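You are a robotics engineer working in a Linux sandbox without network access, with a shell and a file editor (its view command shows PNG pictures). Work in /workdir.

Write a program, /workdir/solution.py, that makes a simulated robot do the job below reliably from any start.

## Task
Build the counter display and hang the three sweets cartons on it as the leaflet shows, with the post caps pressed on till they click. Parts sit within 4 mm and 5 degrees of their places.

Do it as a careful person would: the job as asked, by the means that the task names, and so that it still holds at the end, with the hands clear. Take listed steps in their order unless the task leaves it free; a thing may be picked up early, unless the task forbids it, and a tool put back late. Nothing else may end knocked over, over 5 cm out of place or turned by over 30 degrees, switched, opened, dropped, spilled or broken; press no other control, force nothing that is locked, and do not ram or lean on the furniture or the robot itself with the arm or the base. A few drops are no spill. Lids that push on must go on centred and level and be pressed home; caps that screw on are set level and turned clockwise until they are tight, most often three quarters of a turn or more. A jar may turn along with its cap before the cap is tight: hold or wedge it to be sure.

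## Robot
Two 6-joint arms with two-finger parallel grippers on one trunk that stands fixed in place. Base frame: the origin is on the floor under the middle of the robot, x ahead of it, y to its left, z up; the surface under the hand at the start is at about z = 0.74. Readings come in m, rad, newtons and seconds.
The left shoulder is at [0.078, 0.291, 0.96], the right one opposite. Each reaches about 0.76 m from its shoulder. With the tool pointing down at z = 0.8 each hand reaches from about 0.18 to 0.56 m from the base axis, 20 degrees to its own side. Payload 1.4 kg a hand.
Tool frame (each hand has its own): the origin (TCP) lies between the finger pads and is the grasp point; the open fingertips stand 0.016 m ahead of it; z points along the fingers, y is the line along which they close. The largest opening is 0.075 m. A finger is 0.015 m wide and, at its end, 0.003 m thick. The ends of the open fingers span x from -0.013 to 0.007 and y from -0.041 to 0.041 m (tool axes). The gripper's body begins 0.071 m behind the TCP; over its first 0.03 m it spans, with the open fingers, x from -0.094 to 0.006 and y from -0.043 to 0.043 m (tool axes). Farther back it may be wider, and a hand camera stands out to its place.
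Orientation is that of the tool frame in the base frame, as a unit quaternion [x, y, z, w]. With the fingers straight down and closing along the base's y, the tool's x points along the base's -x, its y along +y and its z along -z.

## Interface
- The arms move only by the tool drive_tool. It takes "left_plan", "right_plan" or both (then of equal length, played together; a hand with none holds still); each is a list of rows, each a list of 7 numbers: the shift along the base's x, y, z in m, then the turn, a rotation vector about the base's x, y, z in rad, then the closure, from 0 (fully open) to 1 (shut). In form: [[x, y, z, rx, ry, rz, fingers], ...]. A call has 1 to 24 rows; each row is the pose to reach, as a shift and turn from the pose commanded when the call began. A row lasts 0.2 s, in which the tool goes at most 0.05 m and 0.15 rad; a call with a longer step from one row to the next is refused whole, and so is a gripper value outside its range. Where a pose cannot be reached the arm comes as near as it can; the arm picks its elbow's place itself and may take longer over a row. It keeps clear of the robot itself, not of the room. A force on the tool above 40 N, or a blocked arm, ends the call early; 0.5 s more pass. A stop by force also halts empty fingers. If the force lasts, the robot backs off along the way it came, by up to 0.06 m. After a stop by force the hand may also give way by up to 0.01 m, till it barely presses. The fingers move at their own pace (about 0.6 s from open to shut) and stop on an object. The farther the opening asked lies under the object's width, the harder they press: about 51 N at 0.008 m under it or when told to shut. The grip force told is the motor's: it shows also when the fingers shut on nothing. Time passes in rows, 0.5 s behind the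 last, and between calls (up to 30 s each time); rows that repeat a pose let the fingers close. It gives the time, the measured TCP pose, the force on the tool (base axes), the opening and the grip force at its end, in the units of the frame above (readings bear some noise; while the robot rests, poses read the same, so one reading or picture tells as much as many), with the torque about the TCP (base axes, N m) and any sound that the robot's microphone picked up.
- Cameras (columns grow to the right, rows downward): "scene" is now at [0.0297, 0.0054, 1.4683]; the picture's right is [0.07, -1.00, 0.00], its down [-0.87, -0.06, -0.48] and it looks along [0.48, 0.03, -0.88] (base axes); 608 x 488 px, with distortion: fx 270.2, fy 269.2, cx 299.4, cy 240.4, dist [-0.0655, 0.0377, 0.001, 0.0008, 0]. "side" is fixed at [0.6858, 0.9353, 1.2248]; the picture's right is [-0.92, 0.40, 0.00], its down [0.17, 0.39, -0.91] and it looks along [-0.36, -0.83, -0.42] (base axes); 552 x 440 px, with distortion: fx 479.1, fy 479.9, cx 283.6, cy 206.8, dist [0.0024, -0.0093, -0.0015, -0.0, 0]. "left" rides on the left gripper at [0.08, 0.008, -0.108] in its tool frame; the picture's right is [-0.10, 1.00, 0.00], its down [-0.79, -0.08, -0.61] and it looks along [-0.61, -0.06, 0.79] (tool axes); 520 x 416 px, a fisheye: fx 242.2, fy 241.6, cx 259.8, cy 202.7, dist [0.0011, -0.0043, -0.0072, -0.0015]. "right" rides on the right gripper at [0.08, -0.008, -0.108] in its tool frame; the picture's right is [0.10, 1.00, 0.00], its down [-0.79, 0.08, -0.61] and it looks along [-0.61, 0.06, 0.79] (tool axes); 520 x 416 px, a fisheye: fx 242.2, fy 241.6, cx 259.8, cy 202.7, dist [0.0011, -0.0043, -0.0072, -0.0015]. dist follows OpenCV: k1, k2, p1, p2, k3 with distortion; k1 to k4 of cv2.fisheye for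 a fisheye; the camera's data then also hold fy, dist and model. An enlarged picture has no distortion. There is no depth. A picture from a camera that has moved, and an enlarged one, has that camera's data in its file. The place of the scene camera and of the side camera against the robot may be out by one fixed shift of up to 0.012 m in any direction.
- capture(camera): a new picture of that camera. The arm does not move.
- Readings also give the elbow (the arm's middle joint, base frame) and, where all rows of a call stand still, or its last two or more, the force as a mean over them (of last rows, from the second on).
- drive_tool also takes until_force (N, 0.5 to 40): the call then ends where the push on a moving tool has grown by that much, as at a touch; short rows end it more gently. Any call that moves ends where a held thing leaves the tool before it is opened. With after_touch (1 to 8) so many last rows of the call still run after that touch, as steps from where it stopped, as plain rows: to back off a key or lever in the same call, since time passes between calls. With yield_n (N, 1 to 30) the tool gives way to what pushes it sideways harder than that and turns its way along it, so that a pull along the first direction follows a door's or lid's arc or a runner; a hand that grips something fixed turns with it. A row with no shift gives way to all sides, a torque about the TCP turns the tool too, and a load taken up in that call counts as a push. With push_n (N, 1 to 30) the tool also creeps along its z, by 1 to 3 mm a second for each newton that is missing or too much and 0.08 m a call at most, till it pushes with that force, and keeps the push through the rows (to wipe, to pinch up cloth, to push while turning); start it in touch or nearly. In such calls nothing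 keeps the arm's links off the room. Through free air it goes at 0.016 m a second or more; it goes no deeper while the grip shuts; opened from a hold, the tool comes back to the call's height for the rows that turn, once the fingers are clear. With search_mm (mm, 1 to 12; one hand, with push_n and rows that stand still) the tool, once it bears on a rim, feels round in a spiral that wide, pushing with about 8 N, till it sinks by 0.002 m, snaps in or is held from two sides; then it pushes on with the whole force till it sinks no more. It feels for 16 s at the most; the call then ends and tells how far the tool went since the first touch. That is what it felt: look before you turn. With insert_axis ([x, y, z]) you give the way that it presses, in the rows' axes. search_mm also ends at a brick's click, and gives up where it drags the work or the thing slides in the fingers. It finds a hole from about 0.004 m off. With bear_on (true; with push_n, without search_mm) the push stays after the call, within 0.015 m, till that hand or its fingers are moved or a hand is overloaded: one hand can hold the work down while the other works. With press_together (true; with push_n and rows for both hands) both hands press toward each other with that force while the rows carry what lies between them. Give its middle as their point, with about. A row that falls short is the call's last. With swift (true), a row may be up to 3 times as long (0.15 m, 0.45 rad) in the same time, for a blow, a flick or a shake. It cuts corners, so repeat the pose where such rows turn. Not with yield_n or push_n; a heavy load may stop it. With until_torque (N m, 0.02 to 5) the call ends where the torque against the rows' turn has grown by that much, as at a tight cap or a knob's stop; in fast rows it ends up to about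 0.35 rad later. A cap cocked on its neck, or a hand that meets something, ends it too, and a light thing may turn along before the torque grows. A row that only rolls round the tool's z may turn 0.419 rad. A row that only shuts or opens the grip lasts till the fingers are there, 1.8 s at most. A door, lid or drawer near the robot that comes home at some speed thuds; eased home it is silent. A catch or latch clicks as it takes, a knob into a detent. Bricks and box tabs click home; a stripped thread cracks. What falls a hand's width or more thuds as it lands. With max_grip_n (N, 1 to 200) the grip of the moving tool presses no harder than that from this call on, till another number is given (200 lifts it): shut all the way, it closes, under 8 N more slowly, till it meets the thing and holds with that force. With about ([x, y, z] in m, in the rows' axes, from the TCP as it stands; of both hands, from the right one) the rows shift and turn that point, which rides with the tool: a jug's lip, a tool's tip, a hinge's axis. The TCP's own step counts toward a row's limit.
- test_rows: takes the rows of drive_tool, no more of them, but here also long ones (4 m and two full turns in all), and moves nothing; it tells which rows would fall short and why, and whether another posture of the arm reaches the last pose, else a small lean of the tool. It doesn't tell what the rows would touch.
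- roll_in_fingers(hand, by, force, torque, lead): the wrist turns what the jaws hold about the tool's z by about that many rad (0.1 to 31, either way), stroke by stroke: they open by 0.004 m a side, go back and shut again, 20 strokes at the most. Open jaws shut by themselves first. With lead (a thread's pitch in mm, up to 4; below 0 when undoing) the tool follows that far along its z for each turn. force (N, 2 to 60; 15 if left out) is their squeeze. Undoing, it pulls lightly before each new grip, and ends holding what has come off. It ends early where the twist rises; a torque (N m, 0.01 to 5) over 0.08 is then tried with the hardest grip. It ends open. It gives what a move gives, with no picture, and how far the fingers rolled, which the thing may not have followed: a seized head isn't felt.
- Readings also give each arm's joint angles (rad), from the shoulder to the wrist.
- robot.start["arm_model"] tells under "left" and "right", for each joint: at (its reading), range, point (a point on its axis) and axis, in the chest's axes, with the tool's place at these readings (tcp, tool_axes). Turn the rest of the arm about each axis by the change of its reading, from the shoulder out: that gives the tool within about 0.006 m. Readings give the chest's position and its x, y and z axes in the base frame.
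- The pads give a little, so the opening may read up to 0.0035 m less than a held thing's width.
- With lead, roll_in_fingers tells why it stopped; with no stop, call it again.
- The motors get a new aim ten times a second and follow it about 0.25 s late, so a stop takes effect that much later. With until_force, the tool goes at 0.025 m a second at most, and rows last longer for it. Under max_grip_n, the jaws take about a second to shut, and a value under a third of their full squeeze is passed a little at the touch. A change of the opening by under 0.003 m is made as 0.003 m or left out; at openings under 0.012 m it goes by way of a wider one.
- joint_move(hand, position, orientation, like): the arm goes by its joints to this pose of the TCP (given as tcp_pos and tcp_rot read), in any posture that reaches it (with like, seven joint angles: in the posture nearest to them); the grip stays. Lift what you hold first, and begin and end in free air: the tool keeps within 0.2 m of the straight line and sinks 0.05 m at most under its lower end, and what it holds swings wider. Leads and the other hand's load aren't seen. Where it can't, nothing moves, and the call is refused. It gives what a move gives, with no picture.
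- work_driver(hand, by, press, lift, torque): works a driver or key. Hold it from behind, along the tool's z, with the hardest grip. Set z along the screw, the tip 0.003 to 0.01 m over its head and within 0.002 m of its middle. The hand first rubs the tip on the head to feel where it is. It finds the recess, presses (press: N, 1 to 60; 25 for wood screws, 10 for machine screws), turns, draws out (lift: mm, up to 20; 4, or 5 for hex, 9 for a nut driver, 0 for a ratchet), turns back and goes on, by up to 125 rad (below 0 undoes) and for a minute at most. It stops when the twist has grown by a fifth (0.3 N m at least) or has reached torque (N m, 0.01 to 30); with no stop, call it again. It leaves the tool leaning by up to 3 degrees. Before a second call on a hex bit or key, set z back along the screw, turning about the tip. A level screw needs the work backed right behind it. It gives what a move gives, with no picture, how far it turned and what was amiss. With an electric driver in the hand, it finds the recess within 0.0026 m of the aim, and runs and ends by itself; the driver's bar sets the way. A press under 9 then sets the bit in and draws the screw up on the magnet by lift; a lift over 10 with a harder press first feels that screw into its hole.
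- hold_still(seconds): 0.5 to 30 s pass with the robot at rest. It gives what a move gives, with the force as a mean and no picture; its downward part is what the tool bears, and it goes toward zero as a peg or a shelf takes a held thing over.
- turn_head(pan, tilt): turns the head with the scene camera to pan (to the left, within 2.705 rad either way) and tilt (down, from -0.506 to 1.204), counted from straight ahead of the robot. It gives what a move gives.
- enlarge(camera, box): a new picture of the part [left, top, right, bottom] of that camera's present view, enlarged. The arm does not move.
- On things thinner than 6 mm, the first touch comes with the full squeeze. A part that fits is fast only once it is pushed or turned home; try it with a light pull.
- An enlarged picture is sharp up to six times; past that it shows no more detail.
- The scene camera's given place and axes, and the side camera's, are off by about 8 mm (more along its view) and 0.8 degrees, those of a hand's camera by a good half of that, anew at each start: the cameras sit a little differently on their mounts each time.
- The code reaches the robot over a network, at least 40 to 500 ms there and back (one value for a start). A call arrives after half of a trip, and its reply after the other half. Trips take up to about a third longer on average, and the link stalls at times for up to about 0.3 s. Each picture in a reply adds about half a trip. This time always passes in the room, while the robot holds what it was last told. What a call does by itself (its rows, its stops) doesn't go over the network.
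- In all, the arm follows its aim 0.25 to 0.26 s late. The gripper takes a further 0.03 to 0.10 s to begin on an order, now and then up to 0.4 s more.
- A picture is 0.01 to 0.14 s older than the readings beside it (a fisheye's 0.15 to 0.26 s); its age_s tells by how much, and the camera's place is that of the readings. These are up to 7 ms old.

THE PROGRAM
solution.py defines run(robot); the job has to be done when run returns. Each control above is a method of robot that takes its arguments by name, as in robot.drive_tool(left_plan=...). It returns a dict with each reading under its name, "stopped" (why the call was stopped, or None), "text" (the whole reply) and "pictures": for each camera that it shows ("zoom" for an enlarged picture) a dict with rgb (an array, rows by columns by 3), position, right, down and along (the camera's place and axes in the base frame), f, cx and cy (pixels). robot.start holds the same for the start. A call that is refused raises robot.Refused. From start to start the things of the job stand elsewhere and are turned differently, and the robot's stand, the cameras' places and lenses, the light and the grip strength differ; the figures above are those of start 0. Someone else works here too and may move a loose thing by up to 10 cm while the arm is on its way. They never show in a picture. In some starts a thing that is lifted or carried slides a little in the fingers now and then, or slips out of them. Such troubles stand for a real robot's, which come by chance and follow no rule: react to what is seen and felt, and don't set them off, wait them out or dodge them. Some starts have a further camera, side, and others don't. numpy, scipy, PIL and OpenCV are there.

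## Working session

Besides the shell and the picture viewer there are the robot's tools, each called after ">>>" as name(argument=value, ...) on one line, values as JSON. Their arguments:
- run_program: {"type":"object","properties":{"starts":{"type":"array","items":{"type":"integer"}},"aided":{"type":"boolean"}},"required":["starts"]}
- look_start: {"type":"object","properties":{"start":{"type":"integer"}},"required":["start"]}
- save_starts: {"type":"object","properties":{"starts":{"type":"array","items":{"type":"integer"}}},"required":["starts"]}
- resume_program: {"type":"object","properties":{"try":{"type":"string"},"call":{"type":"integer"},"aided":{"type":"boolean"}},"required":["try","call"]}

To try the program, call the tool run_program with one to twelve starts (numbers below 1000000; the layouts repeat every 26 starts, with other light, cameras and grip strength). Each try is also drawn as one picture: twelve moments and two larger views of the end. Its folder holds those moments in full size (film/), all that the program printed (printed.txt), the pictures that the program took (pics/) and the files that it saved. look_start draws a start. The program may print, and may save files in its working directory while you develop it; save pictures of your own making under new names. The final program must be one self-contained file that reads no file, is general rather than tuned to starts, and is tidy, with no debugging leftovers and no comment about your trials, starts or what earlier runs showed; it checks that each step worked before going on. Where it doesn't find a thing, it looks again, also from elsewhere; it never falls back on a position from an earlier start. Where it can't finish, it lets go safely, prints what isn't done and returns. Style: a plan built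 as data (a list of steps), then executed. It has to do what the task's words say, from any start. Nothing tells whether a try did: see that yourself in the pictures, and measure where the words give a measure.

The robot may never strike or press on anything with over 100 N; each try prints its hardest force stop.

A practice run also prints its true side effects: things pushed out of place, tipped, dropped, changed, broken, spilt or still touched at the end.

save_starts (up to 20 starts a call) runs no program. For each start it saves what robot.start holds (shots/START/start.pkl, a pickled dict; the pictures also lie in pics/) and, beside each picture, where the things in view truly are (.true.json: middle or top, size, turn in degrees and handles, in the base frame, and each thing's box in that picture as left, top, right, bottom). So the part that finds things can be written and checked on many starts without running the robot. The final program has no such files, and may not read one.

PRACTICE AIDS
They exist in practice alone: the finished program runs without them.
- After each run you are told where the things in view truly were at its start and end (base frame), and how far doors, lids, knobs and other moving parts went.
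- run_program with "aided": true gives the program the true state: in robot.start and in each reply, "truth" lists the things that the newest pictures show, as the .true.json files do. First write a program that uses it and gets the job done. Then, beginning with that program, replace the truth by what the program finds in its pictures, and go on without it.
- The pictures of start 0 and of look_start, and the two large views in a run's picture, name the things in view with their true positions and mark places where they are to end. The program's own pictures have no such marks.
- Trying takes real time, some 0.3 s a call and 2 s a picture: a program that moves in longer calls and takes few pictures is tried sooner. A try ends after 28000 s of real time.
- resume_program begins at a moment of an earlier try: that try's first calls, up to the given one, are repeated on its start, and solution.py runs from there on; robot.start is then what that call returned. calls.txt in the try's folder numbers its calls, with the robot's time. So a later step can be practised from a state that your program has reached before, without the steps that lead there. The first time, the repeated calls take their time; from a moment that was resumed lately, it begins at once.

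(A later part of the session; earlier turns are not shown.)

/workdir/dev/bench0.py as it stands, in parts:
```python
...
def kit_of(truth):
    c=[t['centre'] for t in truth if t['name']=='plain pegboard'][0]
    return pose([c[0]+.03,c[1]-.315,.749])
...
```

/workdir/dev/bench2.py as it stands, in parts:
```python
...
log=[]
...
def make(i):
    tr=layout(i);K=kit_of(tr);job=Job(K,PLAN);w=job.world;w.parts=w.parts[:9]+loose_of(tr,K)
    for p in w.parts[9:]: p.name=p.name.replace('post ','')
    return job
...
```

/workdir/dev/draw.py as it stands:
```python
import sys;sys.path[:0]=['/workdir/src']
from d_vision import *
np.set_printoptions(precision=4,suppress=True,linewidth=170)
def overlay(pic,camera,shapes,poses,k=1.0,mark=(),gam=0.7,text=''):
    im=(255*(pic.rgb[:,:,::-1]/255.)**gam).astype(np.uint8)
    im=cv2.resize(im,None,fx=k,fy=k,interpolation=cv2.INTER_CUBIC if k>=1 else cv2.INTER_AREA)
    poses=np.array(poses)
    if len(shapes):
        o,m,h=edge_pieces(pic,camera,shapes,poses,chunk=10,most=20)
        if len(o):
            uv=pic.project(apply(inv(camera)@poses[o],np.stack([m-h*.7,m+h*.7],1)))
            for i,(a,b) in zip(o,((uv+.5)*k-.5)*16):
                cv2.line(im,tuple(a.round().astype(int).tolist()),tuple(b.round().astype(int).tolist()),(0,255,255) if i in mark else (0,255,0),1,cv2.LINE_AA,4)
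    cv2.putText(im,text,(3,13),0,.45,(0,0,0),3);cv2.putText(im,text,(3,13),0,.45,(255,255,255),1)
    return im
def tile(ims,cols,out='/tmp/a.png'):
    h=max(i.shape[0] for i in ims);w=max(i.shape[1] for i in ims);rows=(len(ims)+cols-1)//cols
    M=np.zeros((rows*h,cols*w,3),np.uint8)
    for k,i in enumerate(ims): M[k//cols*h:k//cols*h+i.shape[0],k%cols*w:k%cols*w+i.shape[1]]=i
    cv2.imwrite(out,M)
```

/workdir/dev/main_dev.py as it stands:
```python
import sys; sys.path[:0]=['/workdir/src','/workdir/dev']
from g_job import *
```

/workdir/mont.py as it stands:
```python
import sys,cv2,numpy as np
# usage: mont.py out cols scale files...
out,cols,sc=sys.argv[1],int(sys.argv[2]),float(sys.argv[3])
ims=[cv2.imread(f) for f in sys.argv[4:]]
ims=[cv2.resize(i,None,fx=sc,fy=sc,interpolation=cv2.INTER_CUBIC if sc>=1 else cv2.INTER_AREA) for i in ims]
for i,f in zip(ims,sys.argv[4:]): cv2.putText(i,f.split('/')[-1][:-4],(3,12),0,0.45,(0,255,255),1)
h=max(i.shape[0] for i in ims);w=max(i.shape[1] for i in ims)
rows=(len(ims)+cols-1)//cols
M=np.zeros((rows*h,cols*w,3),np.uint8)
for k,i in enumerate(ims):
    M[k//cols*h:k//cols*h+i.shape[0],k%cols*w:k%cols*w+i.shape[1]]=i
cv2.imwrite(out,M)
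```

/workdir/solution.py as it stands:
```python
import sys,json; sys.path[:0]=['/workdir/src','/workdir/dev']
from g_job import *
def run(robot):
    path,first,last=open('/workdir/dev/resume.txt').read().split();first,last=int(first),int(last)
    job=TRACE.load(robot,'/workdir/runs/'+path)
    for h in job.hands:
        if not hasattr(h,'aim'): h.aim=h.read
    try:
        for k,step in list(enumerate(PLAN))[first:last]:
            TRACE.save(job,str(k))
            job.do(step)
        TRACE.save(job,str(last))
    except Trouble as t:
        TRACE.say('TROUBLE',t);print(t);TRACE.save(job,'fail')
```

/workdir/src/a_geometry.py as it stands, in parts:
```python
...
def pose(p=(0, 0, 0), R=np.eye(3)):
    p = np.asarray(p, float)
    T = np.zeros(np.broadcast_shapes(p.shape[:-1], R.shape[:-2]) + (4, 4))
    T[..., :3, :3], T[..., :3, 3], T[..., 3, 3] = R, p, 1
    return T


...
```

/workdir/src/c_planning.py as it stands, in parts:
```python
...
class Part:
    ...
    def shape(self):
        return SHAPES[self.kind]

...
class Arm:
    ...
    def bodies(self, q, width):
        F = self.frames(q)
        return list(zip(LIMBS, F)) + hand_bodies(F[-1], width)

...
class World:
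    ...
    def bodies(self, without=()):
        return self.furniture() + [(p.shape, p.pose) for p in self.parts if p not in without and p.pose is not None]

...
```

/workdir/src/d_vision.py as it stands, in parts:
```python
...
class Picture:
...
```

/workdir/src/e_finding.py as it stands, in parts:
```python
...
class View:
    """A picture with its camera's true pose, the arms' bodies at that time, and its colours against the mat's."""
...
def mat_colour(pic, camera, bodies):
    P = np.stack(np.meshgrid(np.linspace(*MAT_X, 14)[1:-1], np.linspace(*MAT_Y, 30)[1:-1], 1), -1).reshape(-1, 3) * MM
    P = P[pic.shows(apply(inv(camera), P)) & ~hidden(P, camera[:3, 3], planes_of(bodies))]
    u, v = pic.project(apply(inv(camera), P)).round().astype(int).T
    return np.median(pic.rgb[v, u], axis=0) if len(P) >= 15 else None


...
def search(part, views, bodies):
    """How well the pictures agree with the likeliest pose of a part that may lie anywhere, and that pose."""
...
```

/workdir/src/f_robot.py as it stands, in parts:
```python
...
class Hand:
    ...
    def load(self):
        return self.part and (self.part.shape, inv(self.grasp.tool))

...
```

```bash
cd /workdir; ls runs; cp dev/main_dev.py solution.py; cd dev; cat > b4.py <<'E'
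from bench2 import *
import pickle
for s in (27,28):
    L=pickle.load(open(f'../runs/008_start{s}/log.pkl','rb'));tr=L[3][2]['truth'];K=kit_of(tr);head=pickle.load(open(f'/tmp/head{s}.pkl','rb'))
    job=make(s-26);w=job.world;truth=w.parts[9:];w.parts=w.parts[:9];arms=[b for a in w.arms for b in a.bodies(PARKED,OPEN)]
    whole=Picture(L[3][2]['pictures']['scene']);mat=mat_colour(whole,head,w.bodies()[2:]+arms)
    views=[View(Picture(L[i][2]['pictures']['zoom']),head,arms,mat) for i in range(4,12)]
    for q in truth:
        if q.kind=='carton' and q.pose[2,2]<.5:
            sc,T=search(Part('c','carton',None,None,q.colour),views,w.bodies()[2:]);print(s,q.colour,sc);print(T.round(3));print(q.pose.round(3));print([t for t in tr if q.colour in t['name']])
E
python b4.py; (timeout 3000 python bench2.py $(seq 5 25) > /tmp/bench2.txt 2>&1 &)
```

```text
003_start4
004_start4
005_start3
006_start3
006_start9
007_start3
008_start26
008_start27
008_start28
008_start29
008_start30
008_start31
008_start32
008_start33
008_start34
009_start27
010_start27
011_start27
012_start27
013_start27
27 pink 0.48581378085754284
[[-0.003 -0.957  0.291 -0.059]
 [ 0.003 -0.291 -0.957 -0.482]
 [ 1.    -0.001  0.004  0.008]
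 [ 0.     0.     0.     1.   ]]
[[ 0.     0.956  0.292 -0.059]
 [-0.     0.292 -0.956 -0.481]
 [-1.     0.     0.     0.008]
 [ 0.     0.     0.     1.   ]]
[{'name': 'pink sweets carton', 'centre': [0.42, -0.447, 0.757], 'size': [0.052, 0.034, 0.096], 'yaw': 17.0, 'tilt': 90, 'foot_top_z': [0.74, 0.774]}]
28 yellow 0.6406223102039735
[[-0.001 -0.27   0.963  0.179]
 [ 0.    -0.963 -0.27  -0.296]
 [ 1.    -0.     0.001  0.008]
 [ 0.     0.     0.     1.   ]]
[[ 0.     0.276  0.961  0.18 ]
 [-0.     0.961 -0.276 -0.296]
 [-1.     0.     0.     0.008]
 [ 0.     0.     0.     1.   ]]
[{'name': 'yellow sweets carton', 'centre': [0.741, -0.229, 0.757], 'size': [0.052, 0.034, 0.096], 'yaw': 74.0, 'tilt': 90, 'foot_top_z': [0.74, 0.774]}]
```

>>> run_program(starts=[39,47], aided=true)

```text
start 39: the program ran to its end; ended at 564 s after 384 calls; force stops 0; side effects: none; picture: runs/014_start39/film.png
truly, at the start (base frame, m): grooved post middle [0.56, -0.25, 0.874], turned -90.0 degrees; grooved post middle [0.56, -0.34, 0.874], turned -90.0 degrees; plain pegboard middle [0.435, 0.295, 0.784], turned -90.0 degrees; notched pegboard middle [0.525, 0.295, 0.791], turned -90.0 degrees; header sign middle [0.345, 0.295, 0.774], turned -90.0 degrees; display hook middle [0.438, -0.24, 0.781], turned -90.0 degrees; red sweets carton middle [0.324, -0.408, 0.797], turned 138.0 degrees; display hook middle [0.438, -0.31, 0.781], turned -90.0 degrees; yellow sweets carton middle [0.327, -0.031, 0.797], turned -75.0 degrees; display hook middle [0.438, -0.38, 0.781], turned -90.0 degrees; pink sweets carton middle [0.4, -0.539, 0.757], turned -176.0 degrees; post cap middle [0.292, 0.067, 0.757], turned -169.0 degrees; post cap middle [0.282,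 0.161, 0.757], turned 83.0 degrees; stand board middle [0.435, -0.02, 0.769], turned -90.0 degrees; stand foot middle [0.465, -0.02, 0.771], turned -90.0 degrees
truly, at the end (base frame, m): grooved post middle [0.49, 0.1, 0.884], turned -90.0 degrees; grooved post middle [0.49, -0.14, 0.884], turned -90.0 degrees; plain pegboard middle [0.49, -0.019, 0.829], turned -90.0 degrees; notched pegboard middle [0.49, -0.019, 0.906], turned -90.0 degrees; header sign middle [0.49, -0.021, 0.974], turned -90.0 degrees; display hook middle [0.462, 0.052, 0.923], turned -90.0 degrees; red sweets carton middle [0.324, -0.408, 0.797], turned 138.0 degrees; display hook middle [0.462, -0.019, 0.922], turned -90.0 degrees; yellow sweets carton middle [0.327, -0.031, 0.797], turned -75.0 degrees; display hook middle [0.462, -0.088, 0.923], turned -90.0 degrees; pink sweets carton middle [0.4, -0.539, 0.757], turned -176.0 degrees; post cap middle [0.292, 0.067, 0.757], turned -169.0 degrees; post cap middle [0.282, 0.161, 0.757], turned 83.0 degrees
Setback: the plain pegboard slipped out of the right hand.
Setback: the hook is not to be made out in the right hand.
Setback: the hook is not to be made out in the right hand.
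Setback: the left hand did not get hold of the cap.
Setback: the left hand did not get hold of the cap.
Setback: the left hand did not get hold of the cap.
Setback: the left hand did not get hold of the cap.
Setback: the left hand did not get hold of the cap.
Setback: the left hand did not get hold of the cap.
Setback: the left hand did not get hold of the cap.
Setback: the left hand did not get hold of the cap.
Not done: the left cap onto its post.
Not done: the right cap onto its post.
Not done: the red carton onto the left hook.
Not done: the yellow carton onto the middle hook.
Not done: the pink carton onto the right hook.

start 47: the program ran to its end; ended at 317 s after 243 calls; force stops 0; side effects: none; picture: runs/014_start47/film.png
truly, at the start (base frame, m): grooved post middle [0.56, -0.3, 0.874], turned -90.0 degrees; grooved post middle [0.56, -0.39, 0.874], turned -90.0 degrees; plain pegboard middle [0.435, 0.245, 0.784], turned -90.0 degrees; notched pegboard middle [0.525, 0.245, 0.791], turned -90.0 degrees; header sign middle [0.345, 0.245, 0.774], turned -90.0 degrees; display hook middle [0.438, -0.29, 0.781], turned -90.0 degrees; red sweets carton middle [0.324, -0.19, 0.797], turned -93.0 degrees; display hook middle [0.438, -0.36, 0.781], turned -90.0 degrees; yellow sweets carton middle [0.293, -0.362, 0.797], turned 147.0 degrees; display hook middle [0.438, -0.43, 0.781], turned -90.0 degrees; pink sweets carton middle [0.326, -0.115, 0.797], turned -178.0 degrees; post cap middle [0.246, -0.055, 0.753], turned 9.0 degrees; post cap middle [0.345, 0.001, 0.757], turned -79.0 degrees; stand board middle [0.435, -0.07, 0.769], turned -90.0 degrees; stand foot middle [0.465, -0.07, 0.771], turned -90.0 degrees
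truly, at the end (base frame, m): grooved post middle [0.49, 0.05, 0.884], turned -90.0 degrees; grooved post middle [0.49, -0.19, 0.884], turned -90.0 degrees; plain pegboard middle [0.49, -0.071, 0.829], turned -90.0 degrees; notched pegboard middle [0.49, -0.069, 0.906], turned -90.0 degrees; header sign middle [0.345, 0.245, 0.774], turned -90.0 degrees; display hook middle [0.463, 0.001, 0.923], turned -91.0 degrees; red sweets carton middle [0.324, -0.19, 0.797], turned -93.0 degrees; display hook middle [0.437, -0.289, 0.781], turned -90.0 degrees; yellow sweets carton middle [0.293, -0.362, 0.797], turned 147.0 degrees; display hook middle [0.437, -0.43, 0.781], turned -90.0 degrees; pink sweets carton middle [0.326, -0.115, 0.797], turned -178.0 degrees; post cap middle [0.246, -0.055, 0.753], turned 8.0 degrees; post cap middle [0.345, 0.001, 0.757], turned -79.0 degrees
Setback: the hook is not to be made out in the right hand.
Setback: the hook is not to be made out in the right hand.
Setback: the hook is not to be made out in the right hand.
Setback: the hook is not to be made out in the right hand.
Setback: the hook is not to be made out in the right hand.
Setback: the hook is not to be made out in the right hand.
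Setback: the hook is not to be made out in the right hand.
Setback: the hook is not to be made out in the right hand.
Not done: the middle hook into its notch.
Not done: the right hook into its notch.
Not done: the sign into the grooves.
Not done: the left cap onto its post.
Not done: the right cap onto its post.
Not done: the red carton onto the left hook.
Not done: the yellow carton onto the middle hook.
Not done: the pink carton onto the right hook.
```

```bash
cd /workdir; cat /tmp/bench2.txt; grep -v ' miss \|until_force' runs/014_start39/trace.txt | cut -c1-230 | awk 'NR>14' | grep -n -B12 -A8 'slipped' 
```

```text
5 (0.415 0.08) 17s rows 472s plain:l>air(7) hook:r>rail 1(7) cap:l>table(7) red:r>table(6) 
6 (0.415 0.08) 49s rows 532s <behind cap> cap:r>table(7) plain:l>air(7) hook:r>rail 1(7) cap:l>table(7) red:r>table(6) yellow:l>table(7) 
Setback: there is no way to get at the cap.
Setback: there is no way to get at the cap.
Setback: there is no way to get at the cap.
Setback: there is no way to get at the cap.
Setback: there is no way to get at the cap.
Setback: there is no way to get at the cap.
Setback: there is no way to get at the cap.
Setback: there is no way to get at the cap.
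7 (0.415 0.08) 8s rows 322s plain:l>air(7) <blocker yellow sweets carton> yellow:r>table(6) hook:r>rail 1(7) <TROUBLE there is no way to get at the cap> <TROUBLE there is no way to get at the cap> <TROUBLE there is no way to get at the cap> <TROUBLE there is no way to get at the cap> <TROUBLE there is no way to get at the cap> <TROUBLE there is no way to get at the cap> <TROUBLE there is no way to get at the cap> <TROUBLE there is no way to get at the cap> UNDONE top 1
8 (0.515 0.13) 8s rows 430s plain:l>air(8) hook:l>notch 1(7) sign:l>air(8) 
9 (0.515 -0.02) 10s rows 482s <behind cap> cap:r>table(9) plain:l>air(6) sign:l>air(7) cap:r>table(8) yellow:r>table(6) 
Setback: no free way for the right arm.
10 (0.465 0.03) 23s rows 471s <behind yellow sweets carton> yellow:r>table(9) plain:l>air(7) <TROUBLE no free way for the right arm> plain:l>air(6) sign:l>air(8) cap:l>table(7) cap:r>top 1(6) 
11 (0.415 -0.07) 9s rows 502s <behind cap> cap:r>table(7) plain:l>air(7) hook:r>notch 1(6) <blocker yellow sweets carton> yellow:r>table(5) red:r>table(6) 
12 (0.465 0.03) 10s rows 462s plain:l>air(6) hook:r>rail 2(8) hook:r>rail 2(8) sign:l>air(7) 
13 (0.465 -0.02) 65s rows 493s plain:l>air(8) hook:r>rail 0(7) sign:l>air(8) cap:l>top 0(4) cap:r>table(7) pink:r>table(6) 
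Setback: there is no way to get at the cap.
Setback: there is no way to get at the cap.
Setback: there is no way to get at the cap.
Setback: there is no way to get at the cap.
Setback: there is no way to get at the cap.
Setback: there is no way to get at the cap.
Setback: there is no way to get at the cap.
Setback: there is no way to get at the cap.
14 (0.415 0.03) 6s rows 307s plain:l>air(7) hook:r>rail 0(7) <TROUBLE there is no way to get at the cap> <TROUBLE there is no way to get at the cap> <TROUBLE there is no way to get at the cap> <TROUBLE there is no way to get at the cap> <TROUBLE there is no way to get at the cap> <TROUBLE there is no way to get at the cap> <TROUBLE there is no way to get at the cap> <TROUBLE there is no way to get at the cap> UNDONE top 1
15 (0.465 0.13) 10s rows 491s <behind cap> cap:l>table(9) plain:l>air(7) sign:l>air(7) pink:r>table(6) 
16 (0.415 0.03) 9s rows 502s plain:l>air(7) hook:r>rail 0(8) hook:r>rail 0(7) pink:r>table(6) 
Setback: no free way for the right arm.
Setback: no free way for the right arm.
Setback: no free way for the right arm.
Setback: no free way for the right arm.
Setback: no free way for the right arm.
Setback: no free way for the right arm.
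Setback: no free way for the right arm.
Setback: no free way for the right arm.
17 (0.465 0.03) 339s rows 423s plain:l>air(6) sign:l>air(6) cap:r>table(7) pink:r>table(8) <TROUBLE no free way for the right arm> pink:r>table(6) <TROUBLE no free way for the right arm> pink:r>table(6) <TROUBLE no free way for the right arm> pink:r>table(6) <TROUBLE no free way for the right arm> pink:r>table(6) <TROUBLE no free way for the right arm> pink:r>table(6) <TROUBLE no free way for the right arm> pink:r>table(6) <TROUBLE no free way for the right arm> pink:r>table(6) <TROUBLE no free way for the right arm> UNDONE peg 2
Setback: no free way for the right arm.
18 (0.415 0.08) 24s rows 539s <behind cap> cap:r>table(8) <TROUBLE no free way for the right arm> plain:l>air(7) hook:l>notch 1(7) hook:r>rail 1(7) cap:l>table(7) red:r>table(6) 
34-[96 142/139] look030 l m0.66/473 cam[-1.2 0.1 -2.0 0.5 -0.0 -0.0] | plain q0.68 d[0.1 -0.2 -0.6 -0.1 -0.2 -0.1] ERR[-0.0, 0.1, 0.5] yaw-0 tilt 62/62
35-[101 154/151] look031 r m0.63/339 cam[0.3 3.0 -0.1 0.3 -0.5 -0.2] | plain q0.69 d[0.3 -0.1 -0.3 0.1 -0.1 0.1] ERR[0.3, -0.3, 0.3] yaw-0 tilt 62/62
36-[104 161/156]    drive right 1 {'max_grip_n': 25.0} F [-1.1, -2.6, 0.3] w 0.0686 22.2 
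37-[111 170/167] look032 r m0.60/622 cam[-0.6 0.5 -0.3 0.1 -0.0 -0.2] | plain q0.63 d[-0.1 1.0 -0.9 -0.0 -0.2 0.1] ERR[0.6, -0.2, 0.2] yaw-0 tilt 62/62
38-[111 170/167] leg plain pegboard 1.3 right at [-2.0, 30.0, 36.0] z [0.97, -0.0, -0.25] w69 -> grooves plain [25.0, 0.0, 59.0]
39-[115 176/173] look033 r m0.58/245 cam[-0.2 0.6 0.6 -0.0 -0.1 0.2] | plain q0.73 d[0.4 -0.5 -0.2 0.3 -0.1 0.4] ERR[0.5, -0.0, -0.5] yaw0 tilt 0/0 | post q0.44 d[0.2 0.6 0.5 -0.3 0.0 0.2] ERR[0.2, 0.7, 0.7] yaw-0 tilt 0/0 | post q0.
40-[119 182/176] probe 7.8
41-[120 184/178] entered 173.1
42-[124 186/182] look034 r m0.57/245 cam[-0.1 0.9 0.2 -0.1 -0.0 0.0] | plain q0.72 d[0.9 -0.9 1.5 -3.4 -3.4 -1.7] ERR[1.0, -0.2, -0.2] yaw0 tilt 4/4 | post q0.42 d[-0.3 -0.9 -0.2 0.4 -0.1 0.2] ERR[-0.1, -0.1, 0.6] yaw-0 tilt 0/0 | po
43-[128 188/186] look035 r m0.54/258 cam[0.3 0.7 1.1 -0.2 0.1 0.1] | plain q0.68 d[0.0 -0.3 0.0 0.0 -0.1 0.1] ERR[1.0, -0.6, -1.2] yaw0 tilt 0/0 | post q0.39 d[0.9 1.3 0.7 -0.6 0.3 0.3] ERR[0.8, 1.2, 1.2] yaw0 tilt 1/0 | post q0.27 d
44-[132 194/189] probe 7.9
45-[133 196/191] entered 165.2
46:[134 198/192] TROUBLE the plain pegboard slipped out of the right hand
47-[146 208/203] found red carton [-141.0, -388.0, 48.0] ERR[0.1, -0.3, -0.0] yaw0 tilt 0/0 0.72*0.57(t0) 0.72*0.57(t0) 0.64*0.57(t0)
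48-[146 208/205] found plain pegboard [25.0, 1.0, 80.0] ERR[0.5, -0.5, 0.2] yaw-0 tilt 0/0 0.70*0.66(t0) -129.00*0.10(t2)
49-[146 208/205] sits plain pegboard [-0.7  0.  -0.6 -0.  -0.4  0.1]
50-[146 208/205] STATE 3 call 146
51-[147 208/207] leg notched pegboard 1.4 left at [-5.0, 35.0, 90.0] z [0.87, 0.0, -0.5] w49 -> grooves notched [25.0, 0.0, 115.0]
52-[151 217/211] look038 l m0.55/350 cam[-1.3 0.4 2.5 0.4 0.3 0.0] | notched q0.51 d[-0.1 0.4 -0.3 0.0 0.3 0.0] ERR[-0.1, 0.4, 0.2] yaw0 tilt 0/0
53-[153 222/213]    drive left 1 {'max_grip_n': 50.0} F [-1.5, -0.3, 1.5] w 0.048 46.2 
54-[157 224/217] look039 l m0.61/547 cam[-1.3 1.1 0.3 0.4 0.2 0.2] | notched q0.60 d[0.5 -0.3 0.2 0.3 -0.8 0.4] ERR[0.1, -0.2, 0.3] yaw0 tilt 1/1
```

```bash
cd /workdir; grep -v ' miss \|until_force' runs/014_start39/trace.txt | cut -c1-200 | sed -n '/STATE 4 /,/STATE 7 /p' | head -50; grep -v ' miss ' runs/014_start39/trace.txt | cut -c1-200 | sed -n '/STATE 8 /,$p' | head -24
```

```text
[171 245/240] STATE 4 call 171
[172 245/241] leg hook 1.8 right at [-26.0, 0.0, -25.0] z [0.71, 0.0, -0.71] w4 -> notch 0 [25.0, 70.0, 192.0]
[177 258/248] look042 r m0.65/338 cam[0.2 0.1 -1.4 0.0 0.2 0.0] | hook q0.66 d[0.0 0.1 -0.4 -0.1 -0.8 0.2] ERR[1.7, 0.1, -0.4] yaw0 tilt 1/1
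[180 265/251]    drive right 1 {'max_grip_n': 50.0} F [-2.2, 0.3, 0.4] w 0.0027 57.5 
[183 267/254] look043 r m0.62/227 cam[-0.9 0.0 -0.6 0.1 -0.1 0.1] | hook q0.51 d[-1.4 0.5 1.3 0.1 0.9 -0.2] ERR[0.1, 0.2, 0.6] yaw0 tilt 0/1
[183 267/254] leg hook 1.8 right at [-26.0, 0.0, -25.0] z [0.71, 0.0, -0.71] w4 -> notch 0 [25.0, 70.0, 192.0]
[186 272/259] look044 r m0.69/311 cam[0.3 1.4 -0.9 0.2 0.2 0.1] | hook q0.62 d[-0.6 -0.0 -0.3 -0.0 -0.9 0.1] ERR[-0.4, -0.5, 2.1] yaw-0 tilt 1/1 | notched q0.54 d[-0.0 -0.1 0.1 0.0 0.4 -0.0] ERR[-0.3,
[189 277/263] probe 11.3
[190 278/264] entered 0.3
[194 281/268] look045 r m0.66/389 cam[-0.6 0.8 0.8 0.1 0.0 0.1] | hook q0.49 d[-0.3 0.4 0.1 -0.2 0.2 0.8] ERR[1.2, 0.5, 1.0] yaw1 tilt 1/0
[194 281/268] sits hook [-0.3  0.4  0.1 -0.2  0.2  0.8]
[194 281/268] STATE 5 call 194
[195 281/269] leg hook 1.5 right at [-26.0, 0.0, -24.0] z [0.64, 0.0, -0.77] w4 -> notch 1 [25.0, 0.0, 192.0]
[199 288/274] look046 r m0.67/382 cam[0.6 -0.3 -0.4 0.0 0.1 -0.0] | hook q0.60 d[-0.2 0.2 -0.3 -0.1 -1.0 -0.1] ERR[1.4, 0.2, -0.3] yaw-0 tilt 1/1
[202 294/277]    drive right 1 {'max_grip_n': 50.0} F [0.3, -0.3, 0.6] w 0.0023 57.9 
[205 297/281] look047 r m0.62/202 cam[0.5 -0.3 0.1 0.1 0.1 -0.0] | hook q0.59 d[-0.9 0.3 1.3 0.3 1.2 -0.4] ERR[0.3, 0.2, 0.6] yaw-1 tilt 0/1
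[205 297/281] leg hook 1.5 right at [-26.0, 0.0, -24.0] z [0.64, 0.0, -0.77] w4 -> notch 1 [25.0, 0.0, 192.0]
[208 302/286] look048 r m0.66/317 cam[-0.1 0.7 0.3 0.0 -0.0 0.1] | hook q0.66 d[-0.3 0.2 0.5 -0.1 1.0 -0.1] ERR[-0.4, 0.4, 2.5] yaw0 tilt 2/1 | notched q0.57 d[-0.6 0.3 0.0 -0.2 -0.5 -0.4] ERR[-0.8, 0
[210 306/289] probe 9.9
[213 310/294] entered -0.4
[217 313/298] look049 r m0.61/438 cam[-0.3 -0.2 0.1 -0.0 -0.0 0.1] | hook q0.49 d[-0.5 -0.2 -0.1 0.1 -0.1 0.7] ERR[0.3, 0.4, 1.6] yaw0 tilt 0/1
[217 313/299] sits hook [-0.5 -0.2 -0.1  0.1 -0.1  0.7]
[217 313/299] STATE 6 call 217
[218 313/300] leg hook 6.8 right at [-37.0, 0.0, -23.0] z [0.26, 0.0, -0.97] w4 -> rail 0 [0.0, -220.0, 50.0]
[222 321/309] look050 r m0.63/290 cam[-0.4 -0.5 -0.7 0.1 0.0 0.0] | hook q0.53 d[0.1 0.1 -0.3 0.4 -0.7 0.2] ERR[1.8, 0.1, -0.3] yaw0 tilt 1/1
[224 327/313]    drive right 1 {'max_grip_n': 50.0} F [-1.3, 0.0, -0.4] w 0.0027 58.3 
[228 329/317] look051 r m0.71/208 cam[0.5 -0.3 -0.2 0.1 0.1 -0.1] | hook q0.54 d[1.2 0.5 0.5 -0.4 2.2 -0.3] ERR[2.4, 0.2, 0.2] yaw0 tilt 1/1
[228 329/317] leg hook 6.8 right at [-37.0, 0.0, -23.0] z [0.26, 0.0, -0.97] w4 -> rail 0 [0.0, -220.0, 50.0]
[231 334/322] look052 r m0.66/204 cam[-0.8 -0.2 -0.3 0.0 -0.0 0.0] | hook q0.40 d[0.6 0.1 -0.3 -0.0 -0.1 -0.0] ERR[3.1, -0.3, 0.1] yaw-0 tilt 0/1
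[233 334/324] look053 r m0.65/206 cam[-0.7 -0.2 -0.3 0.0 -0.0 0.0] | hook q0.23 d[3.1 -2.4 -0.5 -0.4 3.3 -0.2] ERR[3.4, 0.5, 0.1] yaw-0 tilt 0/1
[233 334/325] TROUBLE the hook is not to be made out in the right hand
[234 334/326] leg hook 5.4 right at [-38.0, -1.0, -24.0] z [0.3, 0.01, -0.96] w4 -> rail 0 [0.0, -220.0, 50.0]
[237 337/330] look054 r m0.66/206 cam[-0.5 -0.1 -0.3 0.0 0.0 0.0] | hook q0.30 d[0.8 -0.0 -0.8 -0.0 0.0 -0.1] ERR[2.8, 0.7, -0.5] yaw-0 tilt 0/2
[239 337/332] look055 r m0.66/205 cam[-0.5 -0.1 -0.2 0.0 0.0 0.0] | hook q0.22 d[1.3 -1.4 -1.5 -0.2 -1.6 0.9] ERR[2.8, 0.7, -0.4] yaw-0 tilt 0/2
[239 337/332] TROUBLE the hook is not to be made out in the right hand
[240 337/333] leg hook 5.4 right at [-38.0, -1.0, -24.0] z [0.3, 0.01, -0.96] w4 -> rail 0 [0.0, -220.0, 50.0]
[243 341/336] look056 r m0.67/205 cam[-0.8 -0.2 -0.1 -0.0 -0.1 0.1] | hook q0.46 d[0.1 0.2 0.1 0.0 -1.2 0.4] ERR[3.0, -0.1, -0.1] yaw0 tilt 2/2
[246 346/340] probe 9.9
[247 347/341] entered 1.4
[252 350/345] look057 r m0.61/395 cam[-0.5 -0.5 -0.1 0.0 -0.1 0.0] | hook q0.54 d[0.7 1.3 0.0 0.1 0.7 0.0] ERR[1.4, 0.3, 0.0] yaw0 tilt 1/0
[252 350/345] leg hook 2.3 right at [-26.0, 0.0, -25.0] z [0.71, 0.0, -0.71] w4 -> notch 2 [25.0, -70.0, 192.0]
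[255 355/348] look058 r m0.63/288 cam[-0.8 -0.1 -0.3 -0.0 -0.0 0.0] | hook q0.62 d[-0.9 -0.1 0.4 -0.2 -0.2 0.2] ERR[0.5, 0.2, 0.4] yaw0 tilt 1/0
[259 362/352]    drive right 1 {'max_grip_n': 50.0} F [0.1, -0.3, 0.3] w 0.0027 57.9 
[262 364/355] look059 r m0.63/192 cam[-0.8 -0.2 -0.4 -0.0 -0.0 0.0] | hook q0.50 d[0.4 0.2 1.9 0.5 1.5 -0.3] ERR[0.8, -0.2, 1.2] yaw0 tilt 2/1
[262 364/355] leg hook 2.3 right at [-26.0, 0.0, -25.0] z [0.71, 0.0, -0.71] w4 -> notch 2 [25.0, -70.0, 192.0]
[265 369/360] look060 r m0.63/356 cam[-0.2 0.2 0.1 -0.1 -0.0 0.1] | hook q0.59 d[0.3 -0.1 -0.8 0.0 -1.6 0.2] ERR[0.3, 0.3, 1.1] yaw-0 tilt 2/2 | notched q0.54 d[0.7 0.1 -0.7 -0.0 0.2 0.3] ERR[-0.1, 0.
[268 374/364] probe 11.9
[269 375/365] entered 1.0
[273 378/369] look061 r m0.64/472 cam[0.2 -0.2 -0.4 -0.1 -0.0 0.1] | hook q0.60 d[-0.6 0.6 0.2 -0.1 -0.1 0.0] ERR[-0.1, 0.2, 0.3] yaw-0 tilt 0/0
[273 378/369] sits hook [-0.6  0.6  0.2 -0.1 -0.1  0. ]
[318 439/429] STATE 8 call 318
[319 439/430] leg cap 4.1 left at [0.0, -6.0, 18.0] z [0.0, 0.5, -0.87] w25 -> top 0 [25.0, 120.0, 252.0]
[325 451/437] look069 l m0.67/149 cam[1.2 -0.1 -0.0 0.0 0.1 -0.0]
[325 451/438] found cap [-183.0, 181.0, 8.0] ERR[0.1, -0.0, -0.4] yaw0 tilt 0/0 0.92*0.76(t0) 0.92*0.76(t0) 0.83*0.77(t1)
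[326 456/440]    drive left 7 {'until_force': 12} F [-0.8, 0.9, 3.9] w 0.0382 0.2 stopped in row 7 (left hand): the force on the tool changed by as much as was asked; the commanded pose now lies on th
[327 458/440] TROUBLE the left hand did not get hold of the cap
[329 461/443] leg cap 4.3 left at [0.0, -6.0, 18.0] z [0.0, 0.5, -0.87] w25 -> top 0 [25.0, 120.0, 252.0]
[333 466/447] look071 l m0.67/142 cam[0.8 -0.1 0.1 -0.0 0.1 0.0]
[333 466/448] found cap [-183.0, 181.0, 8.0] ERR[0.1, -0.1, -0.4] yaw0 tilt 0/0 0.90*0.76(t0) 0.90*0.76(t0) 0.81*0.77(t2)
[334 471/450]    drive left 7 {'until_force': 12} F [-0.5, 0.8, 3.8] w 0.0382 0.2 stopped in row 7 (left hand): the force on the tool changed by as much as was asked; the commanded pose now lies on th
[335 472/451] TROUBLE the left hand did not get hold of the cap
[337 476/454] leg cap 4.1 left at [0.0, -6.0, 18.0] z [0.0, 0.5, -0.87] w25 -> top 0 [25.0, 120.0, 252.0]
[341 480/458] look073 l m0.67/144 cam[0.3 0.1 0.1 0.0 -0.0 -0.1]
[341 480/459] found cap [-183.0, 181.0, 8.0] ERR[0.1, -0.1, -0.4] yaw0 tilt 0/0 0.93*0.77(t0) 0.93*0.77(t0) 0.84*0.78(t2)
[342 485/461]    drive left 7 {'until_force': 12} F [-0.8, 0.2, 0.1] w 0.0382 0.2 stopped in row 7 (left hand): the force on the tool changed by as much as was asked; the commanded pose now lies on th
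[343 487/462] TROUBLE the left hand did not get hold of the cap
[345 491/464] leg cap 4.1 left at [0.0, -6.0, 18.0] z [0.0, 0.5, -0.87] w25 -> top 0 [25.0, 120.0, 252.0]
[349 495/469] look075 l m0.66/147 cam[0.4 0.1 -0.2 0.0 0.0 -0.1]
[349 495/469] found cap [-183.0, 181.0, 8.0] ERR[0.1, -0.1, -0.4] yaw0 tilt 0/0 0.92*0.75(t0) 0.92*0.75(t0) 0.83*0.76(t1)
[350 500/471]    drive left 6 {'until_force': 12} F [0.3, 0.9, 4.6] w 0.0382 0.0 stopped in row 6 (left hand): the force on the tool changed by as much as was asked; the commanded pose now lies on the
[351 502/473] TROUBLE the left hand did not get hold of the cap
[353 505/476] leg cap 5.5 left at [0.0, -6.0, 18.0] z [0.0, 0.5, -0.87] w25 -> top 0 [25.0, 120.0, 252.0]
[357 510/481] look077 l m0.66/148 cam[0.5 0.1 -0.0 -0.0 -0.0 -0.0]
[357 510/482] found cap [-183.0, 181.0, 8.0] ERR[0.1, -0.1, -0.3] yaw0 tilt 0/0 0.90*0.75(t0) 0.90*0.75(t0) 0.81*0.75(t1)
```

```bash
cd /workdir; grep '^\[\(119\|12[0-9]\|13[0-4]\|32[2-7]\|33[4]\|342\|350\) ' runs/014_start39/trace.txt | grep -v look0 | cut -c1-260; cat dev/j0.py | head -22
```

```text
[119 182/176]       miss r 4 [0.0, -1.6, 4.2] [-1.8, -0.0, -0.0] dq [-0.02, -0.23, -0.3, 0.66, 0.45, -1.69]
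[119 182/176] probe 7.8
[120 184/178]    drive right 17 {'until_force': 10} F [-1.4, -0.6, 3.1] w 0.0686 23.1 stopped in row 4 (right hand): the force on the tool changed by as much as was asked; the commanded pose now lies on the row's line, as far along as the tool got
[120 184/178]       miss r 17 [1.2, -0.6, 173.1] [-6.3, -2.4, -0.0] dq [0.09, -21.95, -4.84, 23.56, 2.18, -8.56]
[120 184/178] entered 173.1
[121 186/180]       miss r 5 [-0.9, 0.7, -6.2] [0.8, 0.7, 0.3] dq [0.0, 0.01, 0.58, 0.23, -0.74, 1.36]
[125 188/183]       miss r 2 [-0.1, 0.5, 0.6] [0.0, -0.1, 0.2] dq [0.02, -0.1, 0.16, -0.34, -0.13, -0.22]
[129 190/187]       miss r 2 [0.0, 0.3, 1.6] [0.3, 0.2, 0.3] dq [-0.06, -0.21, -0.24, 0.49, -0.42, 0.21]
[130 191/188]       miss r 2 [0.2, -0.6, -1.5] [-0.2, 0.2, -0.1] dq [-0.06, 0.14, -0.07, 0.31, 0.03, 0.09]
[131 192/188]       miss r 2 [-0.3, 0.4, -0.8] [-0.2, 0.2, -0.0] dq [0.06, 0.14, -0.24, 0.48, 0.03, 0.09]
[132 194/189]       miss r 4 [0.4, -1.6, 4.1] [-1.8, -0.8, -0.0] dq [0.04, -0.1, 0.15, -0.71, 0.82, -2.21]
[132 194/189] probe 7.9
[133 196/191]    drive right 17 {'until_force': 10} F [0.2, -1.3, -1.3] w 0.0441 0.1 stopped in row 3 (right hand): the held thing left the tool; the commanded pose is now the measured one
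[133 196/191]       miss r 17 [-0.8, -0.2, 165.2] [-0.2, -0.6, -0.5] dq [0.03, -21.25, -7.73, 28.39, 0.77, -0.44]
[133 196/191] entered 165.2
[134 198/192]       miss r 5 [-0.4, -0.6, -1.8] [-0.2, -0.1, -0.3] dq [0.06, 0.14, 0.27, -0.32, 0.38, -0.02]
[134 198/192] TROUBLE the plain pegboard slipped out of the right hand
[322 451/435]       miss l 15 [-1.2, 0.2, -0.0] [0.2, 0.2, -0.0] dq [0.04, -0.2, 0.15, 0.18, 0.21, 0.05]
[325 451/438] found cap [-183.0, 181.0, 8.0] ERR[0.1, -0.0, -0.4] yaw0 tilt 0/0 0.92*0.76(t0) 0.92*0.76(t0) 0.83*0.77(t1)
[326 456/440]    drive left 7 {'until_force': 12} F [-0.8, 0.9, 3.9] w 0.0382 0.2 stopped in row 7 (left hand): the force on the tool changed by as much as was asked; the commanded pose now lies on the row's line, as far along as the tool got
[326 456/440]       miss l 7 [1.0, 2.4, 2.6] [0.0, -0.3, -0.3] dq [-0.58, -0.6, -0.29, 1.1, 0.09, -1.01]
[327 458/440]       miss l 5 [-0.9, -0.2, -0.1] [-0.2, -0.1, 0.2] dq [-0.1, -0.19, 0.47, -0.46, -0.22, 0.09]
[327 458/440] TROUBLE the left hand did not get hold of the cap
[334 471/450]    drive left 7 {'until_force': 12} F [-0.5, 0.8, 3.8] w 0.0382 0.2 stopped in row 7 (left hand): the force on the tool changed by as much as was asked; the commanded pose now lies on the row's line, as far along as the tool got
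[334 471/450]       miss l 7 [1.6, 1.9, 3.0] [0.2, 0.1, 0.3] dq [-0.38, -0.76, -0.35, 1.26, 0.24, -0.1]
[342 485/461]    drive left 7 {'until_force': 12} F [-0.8, 0.2, 0.1] w 0.0382 0.2 stopped in row 7 (left hand): the force on the tool changed by as much as was asked; the commanded pose now lies on the row's line, as far along as the tool got
[342 485/461]       miss l 7 [0.1, 2.1, 3.1] [0.1, 0.1, 0.4] dq [-0.51, -0.95, 0.13, 0.92, 0.11, -0.08]
[350 500/471]    drive left 6 {'until_force': 12} F [0.3, 0.9, 4.6] w 0.0382 0.0 stopped in row 6 (left hand): the force on the tool changed by as much as was asked; the commanded pose now lies on the row's line, as far along as the tool got
[350 500/471]       miss l 6 [0.2, 1.2, 3.0] [0.0, 0.1, -0.2] dq [-0.3, -0.64, -0.37, 1.44, 0.06, -0.6]
from draw import *
import pickle
def replies(run):
    out=[]
    with open(f'/workdir/runs/{run}/replies.pkl','rb') as f:
        while 1:
            try: out.append(pickle.load(f))
            except EOFError: return out
def rj(r,h): return np.array(r[h+'_joint angles'])[[0,1,3,4,5,6]]
def tcp(r,h): return pose(r[h+'_tcp_pos'],Rotation.from_quat(r[h+'_tcp_rot']).as_matrix())
if __name__=='__main__':
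    R=replies(sys.argv[1]);h=sys.argv[2];side=1 if h=='left' else -1;S=pose([.06,.3*side,.96])
    cmd=None;qc=None
    for n,c,a,r,p in R:
        if c=='drive_tool' and h+'_plan' in a:
            if cmd is None: cmd=inv(S)@tcp(r,h);cmd=links(side,PARKED)[-1];qc=PARKED;continue
            rows=np.array(a[h+'_plan']);D=twist(rows[:,:6]);T=pose(cmd[:3,3]+D[:,:3,3],D[:,:3,:3]@cmd[:3,:3]);q=joints_for(side,T)
            e=(rj(r,h)-q[-1])/DEG
            print(n,len(rows),'move',((q[-1]-(q[-4] if len(q)>3 else qc))/DEG).round(1),'e',e.round(2),r[h+'_width'],'STOP' if r['stopped'] else '')
            cmd=T[-1];qc=q[-1]
            if r['stopped']: break
        elif h+'_tcp_pos' in r and c=='capture' and 0: print('   ',c,(rj(r,h)-qc)/DEG)
```

```bash
cd /workdir; python dev/mont.py /tmp/a.png 1 0.9 runs/014_start39/looks/052.jpg runs/014_start39/looks/053.jpg runs/014_start39/looks/034.jpg; grep -v ' miss \|until_force' runs/014_start47/trace.txt | cut -c1-200 | sed -n '/STATE 5 /,$p' | head -14
```

```text
[185 258/252] STATE 5 call 185
[186 258/254] leg hook 7.3 right at [-37.0, 0.0, -23.0] z [0.26, 0.0, -0.97] w4 -> rail 0 [0.0, -220.0, 50.0]
[190 264/258] look043 r m0.59/361 cam[0.8 0.8 -0.6 0.0 0.0 -0.1] | hook q0.49 d[0.1 0.2 -0.1 0.5 -0.6 0.2] ERR[1.8, 0.2, -0.1] yaw0 tilt 1/1
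[193 270/261]    drive right 1 {'max_grip_n': 50.0} F [-0.1, -0.5, 2.6] w 0.0027 50.7 
[197 272/265] look044 r m0.66/291 cam[0.7 -0.1 -0.3 0.1 0.1 -0.1] | hook q0.43 d[2.5 0.3 0.7 0.0 1.6 -0.6] ERR[1.9, -0.7, 0.4] yaw-1 tilt 1/0
[197 272/266] leg hook 1.1 right at [-39.0, -0.0, -25.0] z [0.29, 0.0, -0.96] w4 -> notch 1 [25.0, 0.0, 192.0]
[199 278/271] look045 r m0.64/336 cam[-0.6 0.6 0.5 0.0 -0.1 0.1] | hook q0.11 d[0.3 1.1 2.5 0.2 0.4 -0.2] ERR[1.8, 0.9, -0.3] yaw0 tilt 1/2 | notched q0.64 d[-0.1 0.2 1.0 -0.3 0.5 -0.4] ERR[0.4, -0.2,
[200 278/272] look046 r m0.65/337 cam[-0.5 0.5 0.4 0.0 -0.1 0.1] | hook q0.21 d[0.4 1.4 3.2 0.2 0.5 -0.2] ERR[1.9, 0.9, -0.4] yaw0 tilt 1/2 | notched q0.64 d[-0.1 -0.1 0.1 0.0 0.0 -0.0] ERR[0.3, -0.2,
[200 278/272] TROUBLE the hook is not to be made out in the right hand
[201 278/273] leg hook 1.1 right at [-39.0, -0.0, -25.0] z [0.29, 0.0, -0.96] w4 -> notch 1 [25.0, 0.0, 192.0]
[203 281/275] look047 r m0.64/336 cam[-0.4 0.2 0.4 0.1 -0.1 0.1] | hook q0.00 d[0.0 0.0 0.0 0.0 0.0 0.0] ERR[2.5, 0.3, -0.4] yaw-1 tilt 0/1 | notched q0.63 d[-0.0 0.1 0.0 -0.0 -0.0 -0.1] ERR[0.3, -0.2
[204 281/277] look048 r m0.64/336 cam[-0.3 0.2 0.4 0.0 -0.1 0.1] | hook q0.00 d[0.0 0.0 0.0 0.0 0.0 0.0] ERR[2.6, 0.3, -0.4] yaw-1 tilt 0/1 | notched q0.62 d[-0.0 -0.1 0.0 0.1 0.0 0.1] ERR[0.3, -0.2, 
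[204 281/277] TROUBLE the hook is not to be made out in the right hand
[205 281/278] leg hook 1.1 right at [-39.0, -0.0, -25.0] z [0.29, 0.0, -0.96] w4 -> notch 1 [25.0, 0.0, 192.0]
python3.13: can't open file '/workdir/dev/mont.py': [Errno 2] No such file or directory
```

View /tmp/a.png

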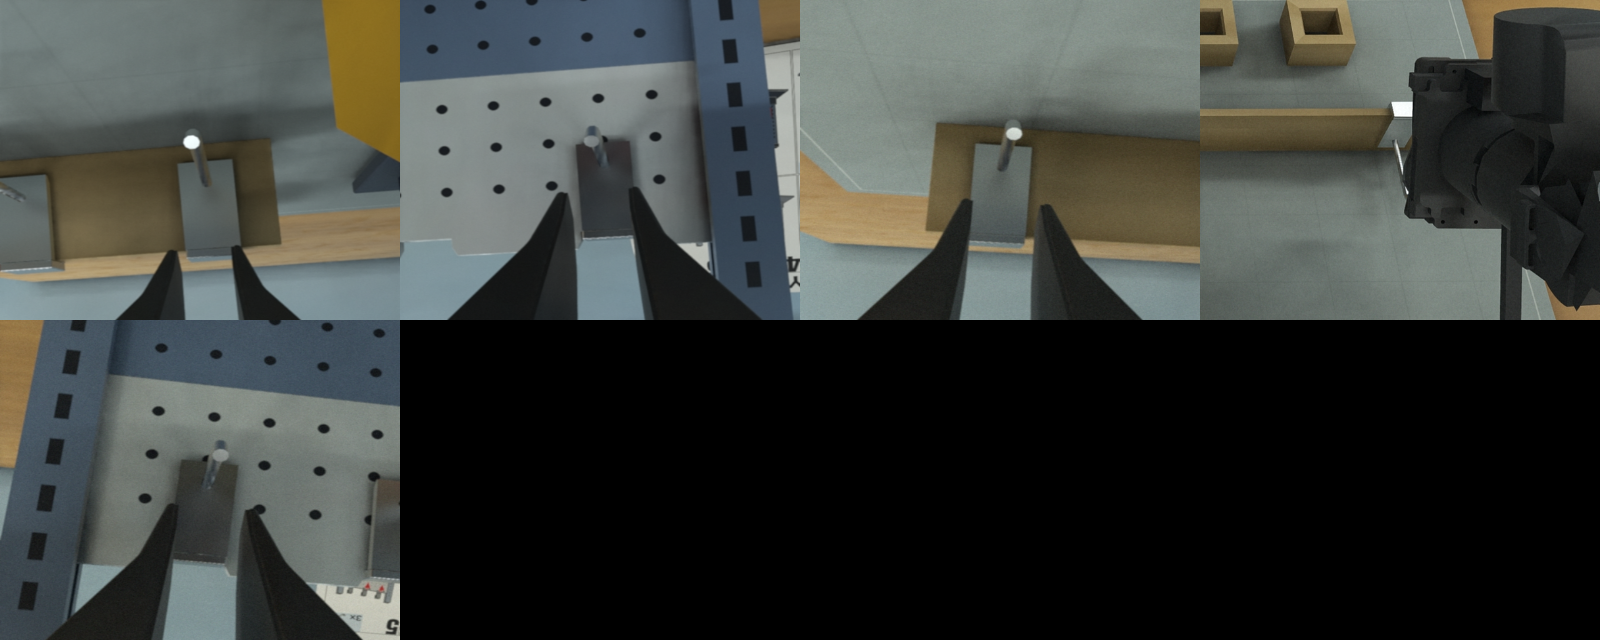

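```bash
cd /workdir; cat > dev/m.py <<'E'
import sys,cv2,numpy as np
# m.py run scale looks...
run=sys.argv[1];k=float(sys.argv[2])
ims=[cv2.resize(cv2.imread(f'/workdir/runs/{run}/looks/{int(n):03d}.jpg'),None,fx=k,fy=k,interpolation=cv2.INTER_AREA) for n in sys.argv[3:]]
w=max(i.shape[1] for i in ims)
cv2.imwrite('/tmp/a.png',np.vstack([np.pad(i,((0,0),(0,w-i.shape[1]),(0,0))) for i in ims]))
E
python dev/m.py 014_start47 0.8 44 46
```

```text
(no output)
```

View /tmp/a.png

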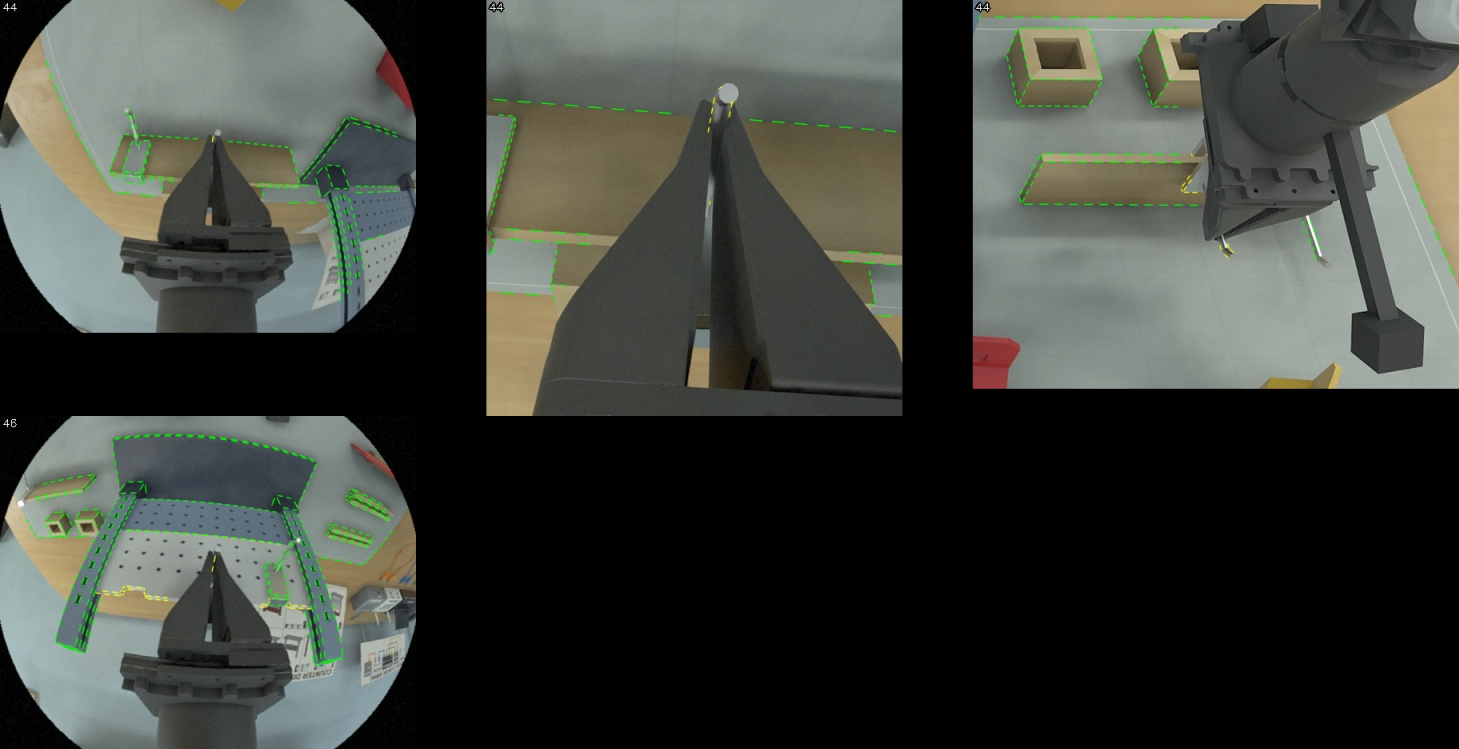

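```bash
cd /workdir; grep 'look03[345]' runs/014_start39/trace.txt | cut -c150-400; python dev/m.py 014_start39 0.62 33 35; grep -h 'probe\|entered' runs/014_start*/trace.txt | awk '{printf "%s %s; ",$3,$4}'
```

```text
st q0.44 d[0.2 0.6 0.5 -0.3 0.0 0.2] ERR[0.2, 0.7, 0.7] yaw-0 tilt 0/0 | post q0.35 d[-0.9 0.4 -0.1 -0.2 -0.4 0.3] ERR[-0.9, 0.0, 0.3] yaw-1 tilt 0/0
ost q0.42 d[-0.3 -0.9 -0.2 0.4 -0.1 0.2] ERR[-0.1, -0.1, 0.6] yaw-0 tilt 0/0 | post q0.39 d[1.0 -0.1 -0.2 0.0 0.5 0.2] ERR[0.0, -0.1, 0.2] yaw-0 tilt 0/0
q0.39 d[0.9 1.3 0.7 -0.6 0.3 0.3] ERR[0.8, 1.2, 1.2] yaw0 tilt 1/0 | post q0.27 d[-0.0 0.1 -0.3 -0.0 0.0 0.0] ERR[0.0, -0.1, 0.2] yaw-0 tilt 0/0
probe 8.9; entered 0.3; probe 10.2; entered 0.4; probe 7.8; entered 173.1; probe 7.9; entered 165.2; probe 12.8; entered 0.2; probe 11.3; entered 0.3; probe 9.9; entered -0.4; probe 9.9; entered 1.4; probe 11.9; entered 1.0; probe 14.2; entered 0.8; probe 12.5; entered 1.3; probe 11.4; entered 1.1; probe 11.4; entered 0.7; probe 1.9; probe 11.5; entered 0.4; probe 10.0; entered -0.0; probe 9.8; entered 0.7; 
```

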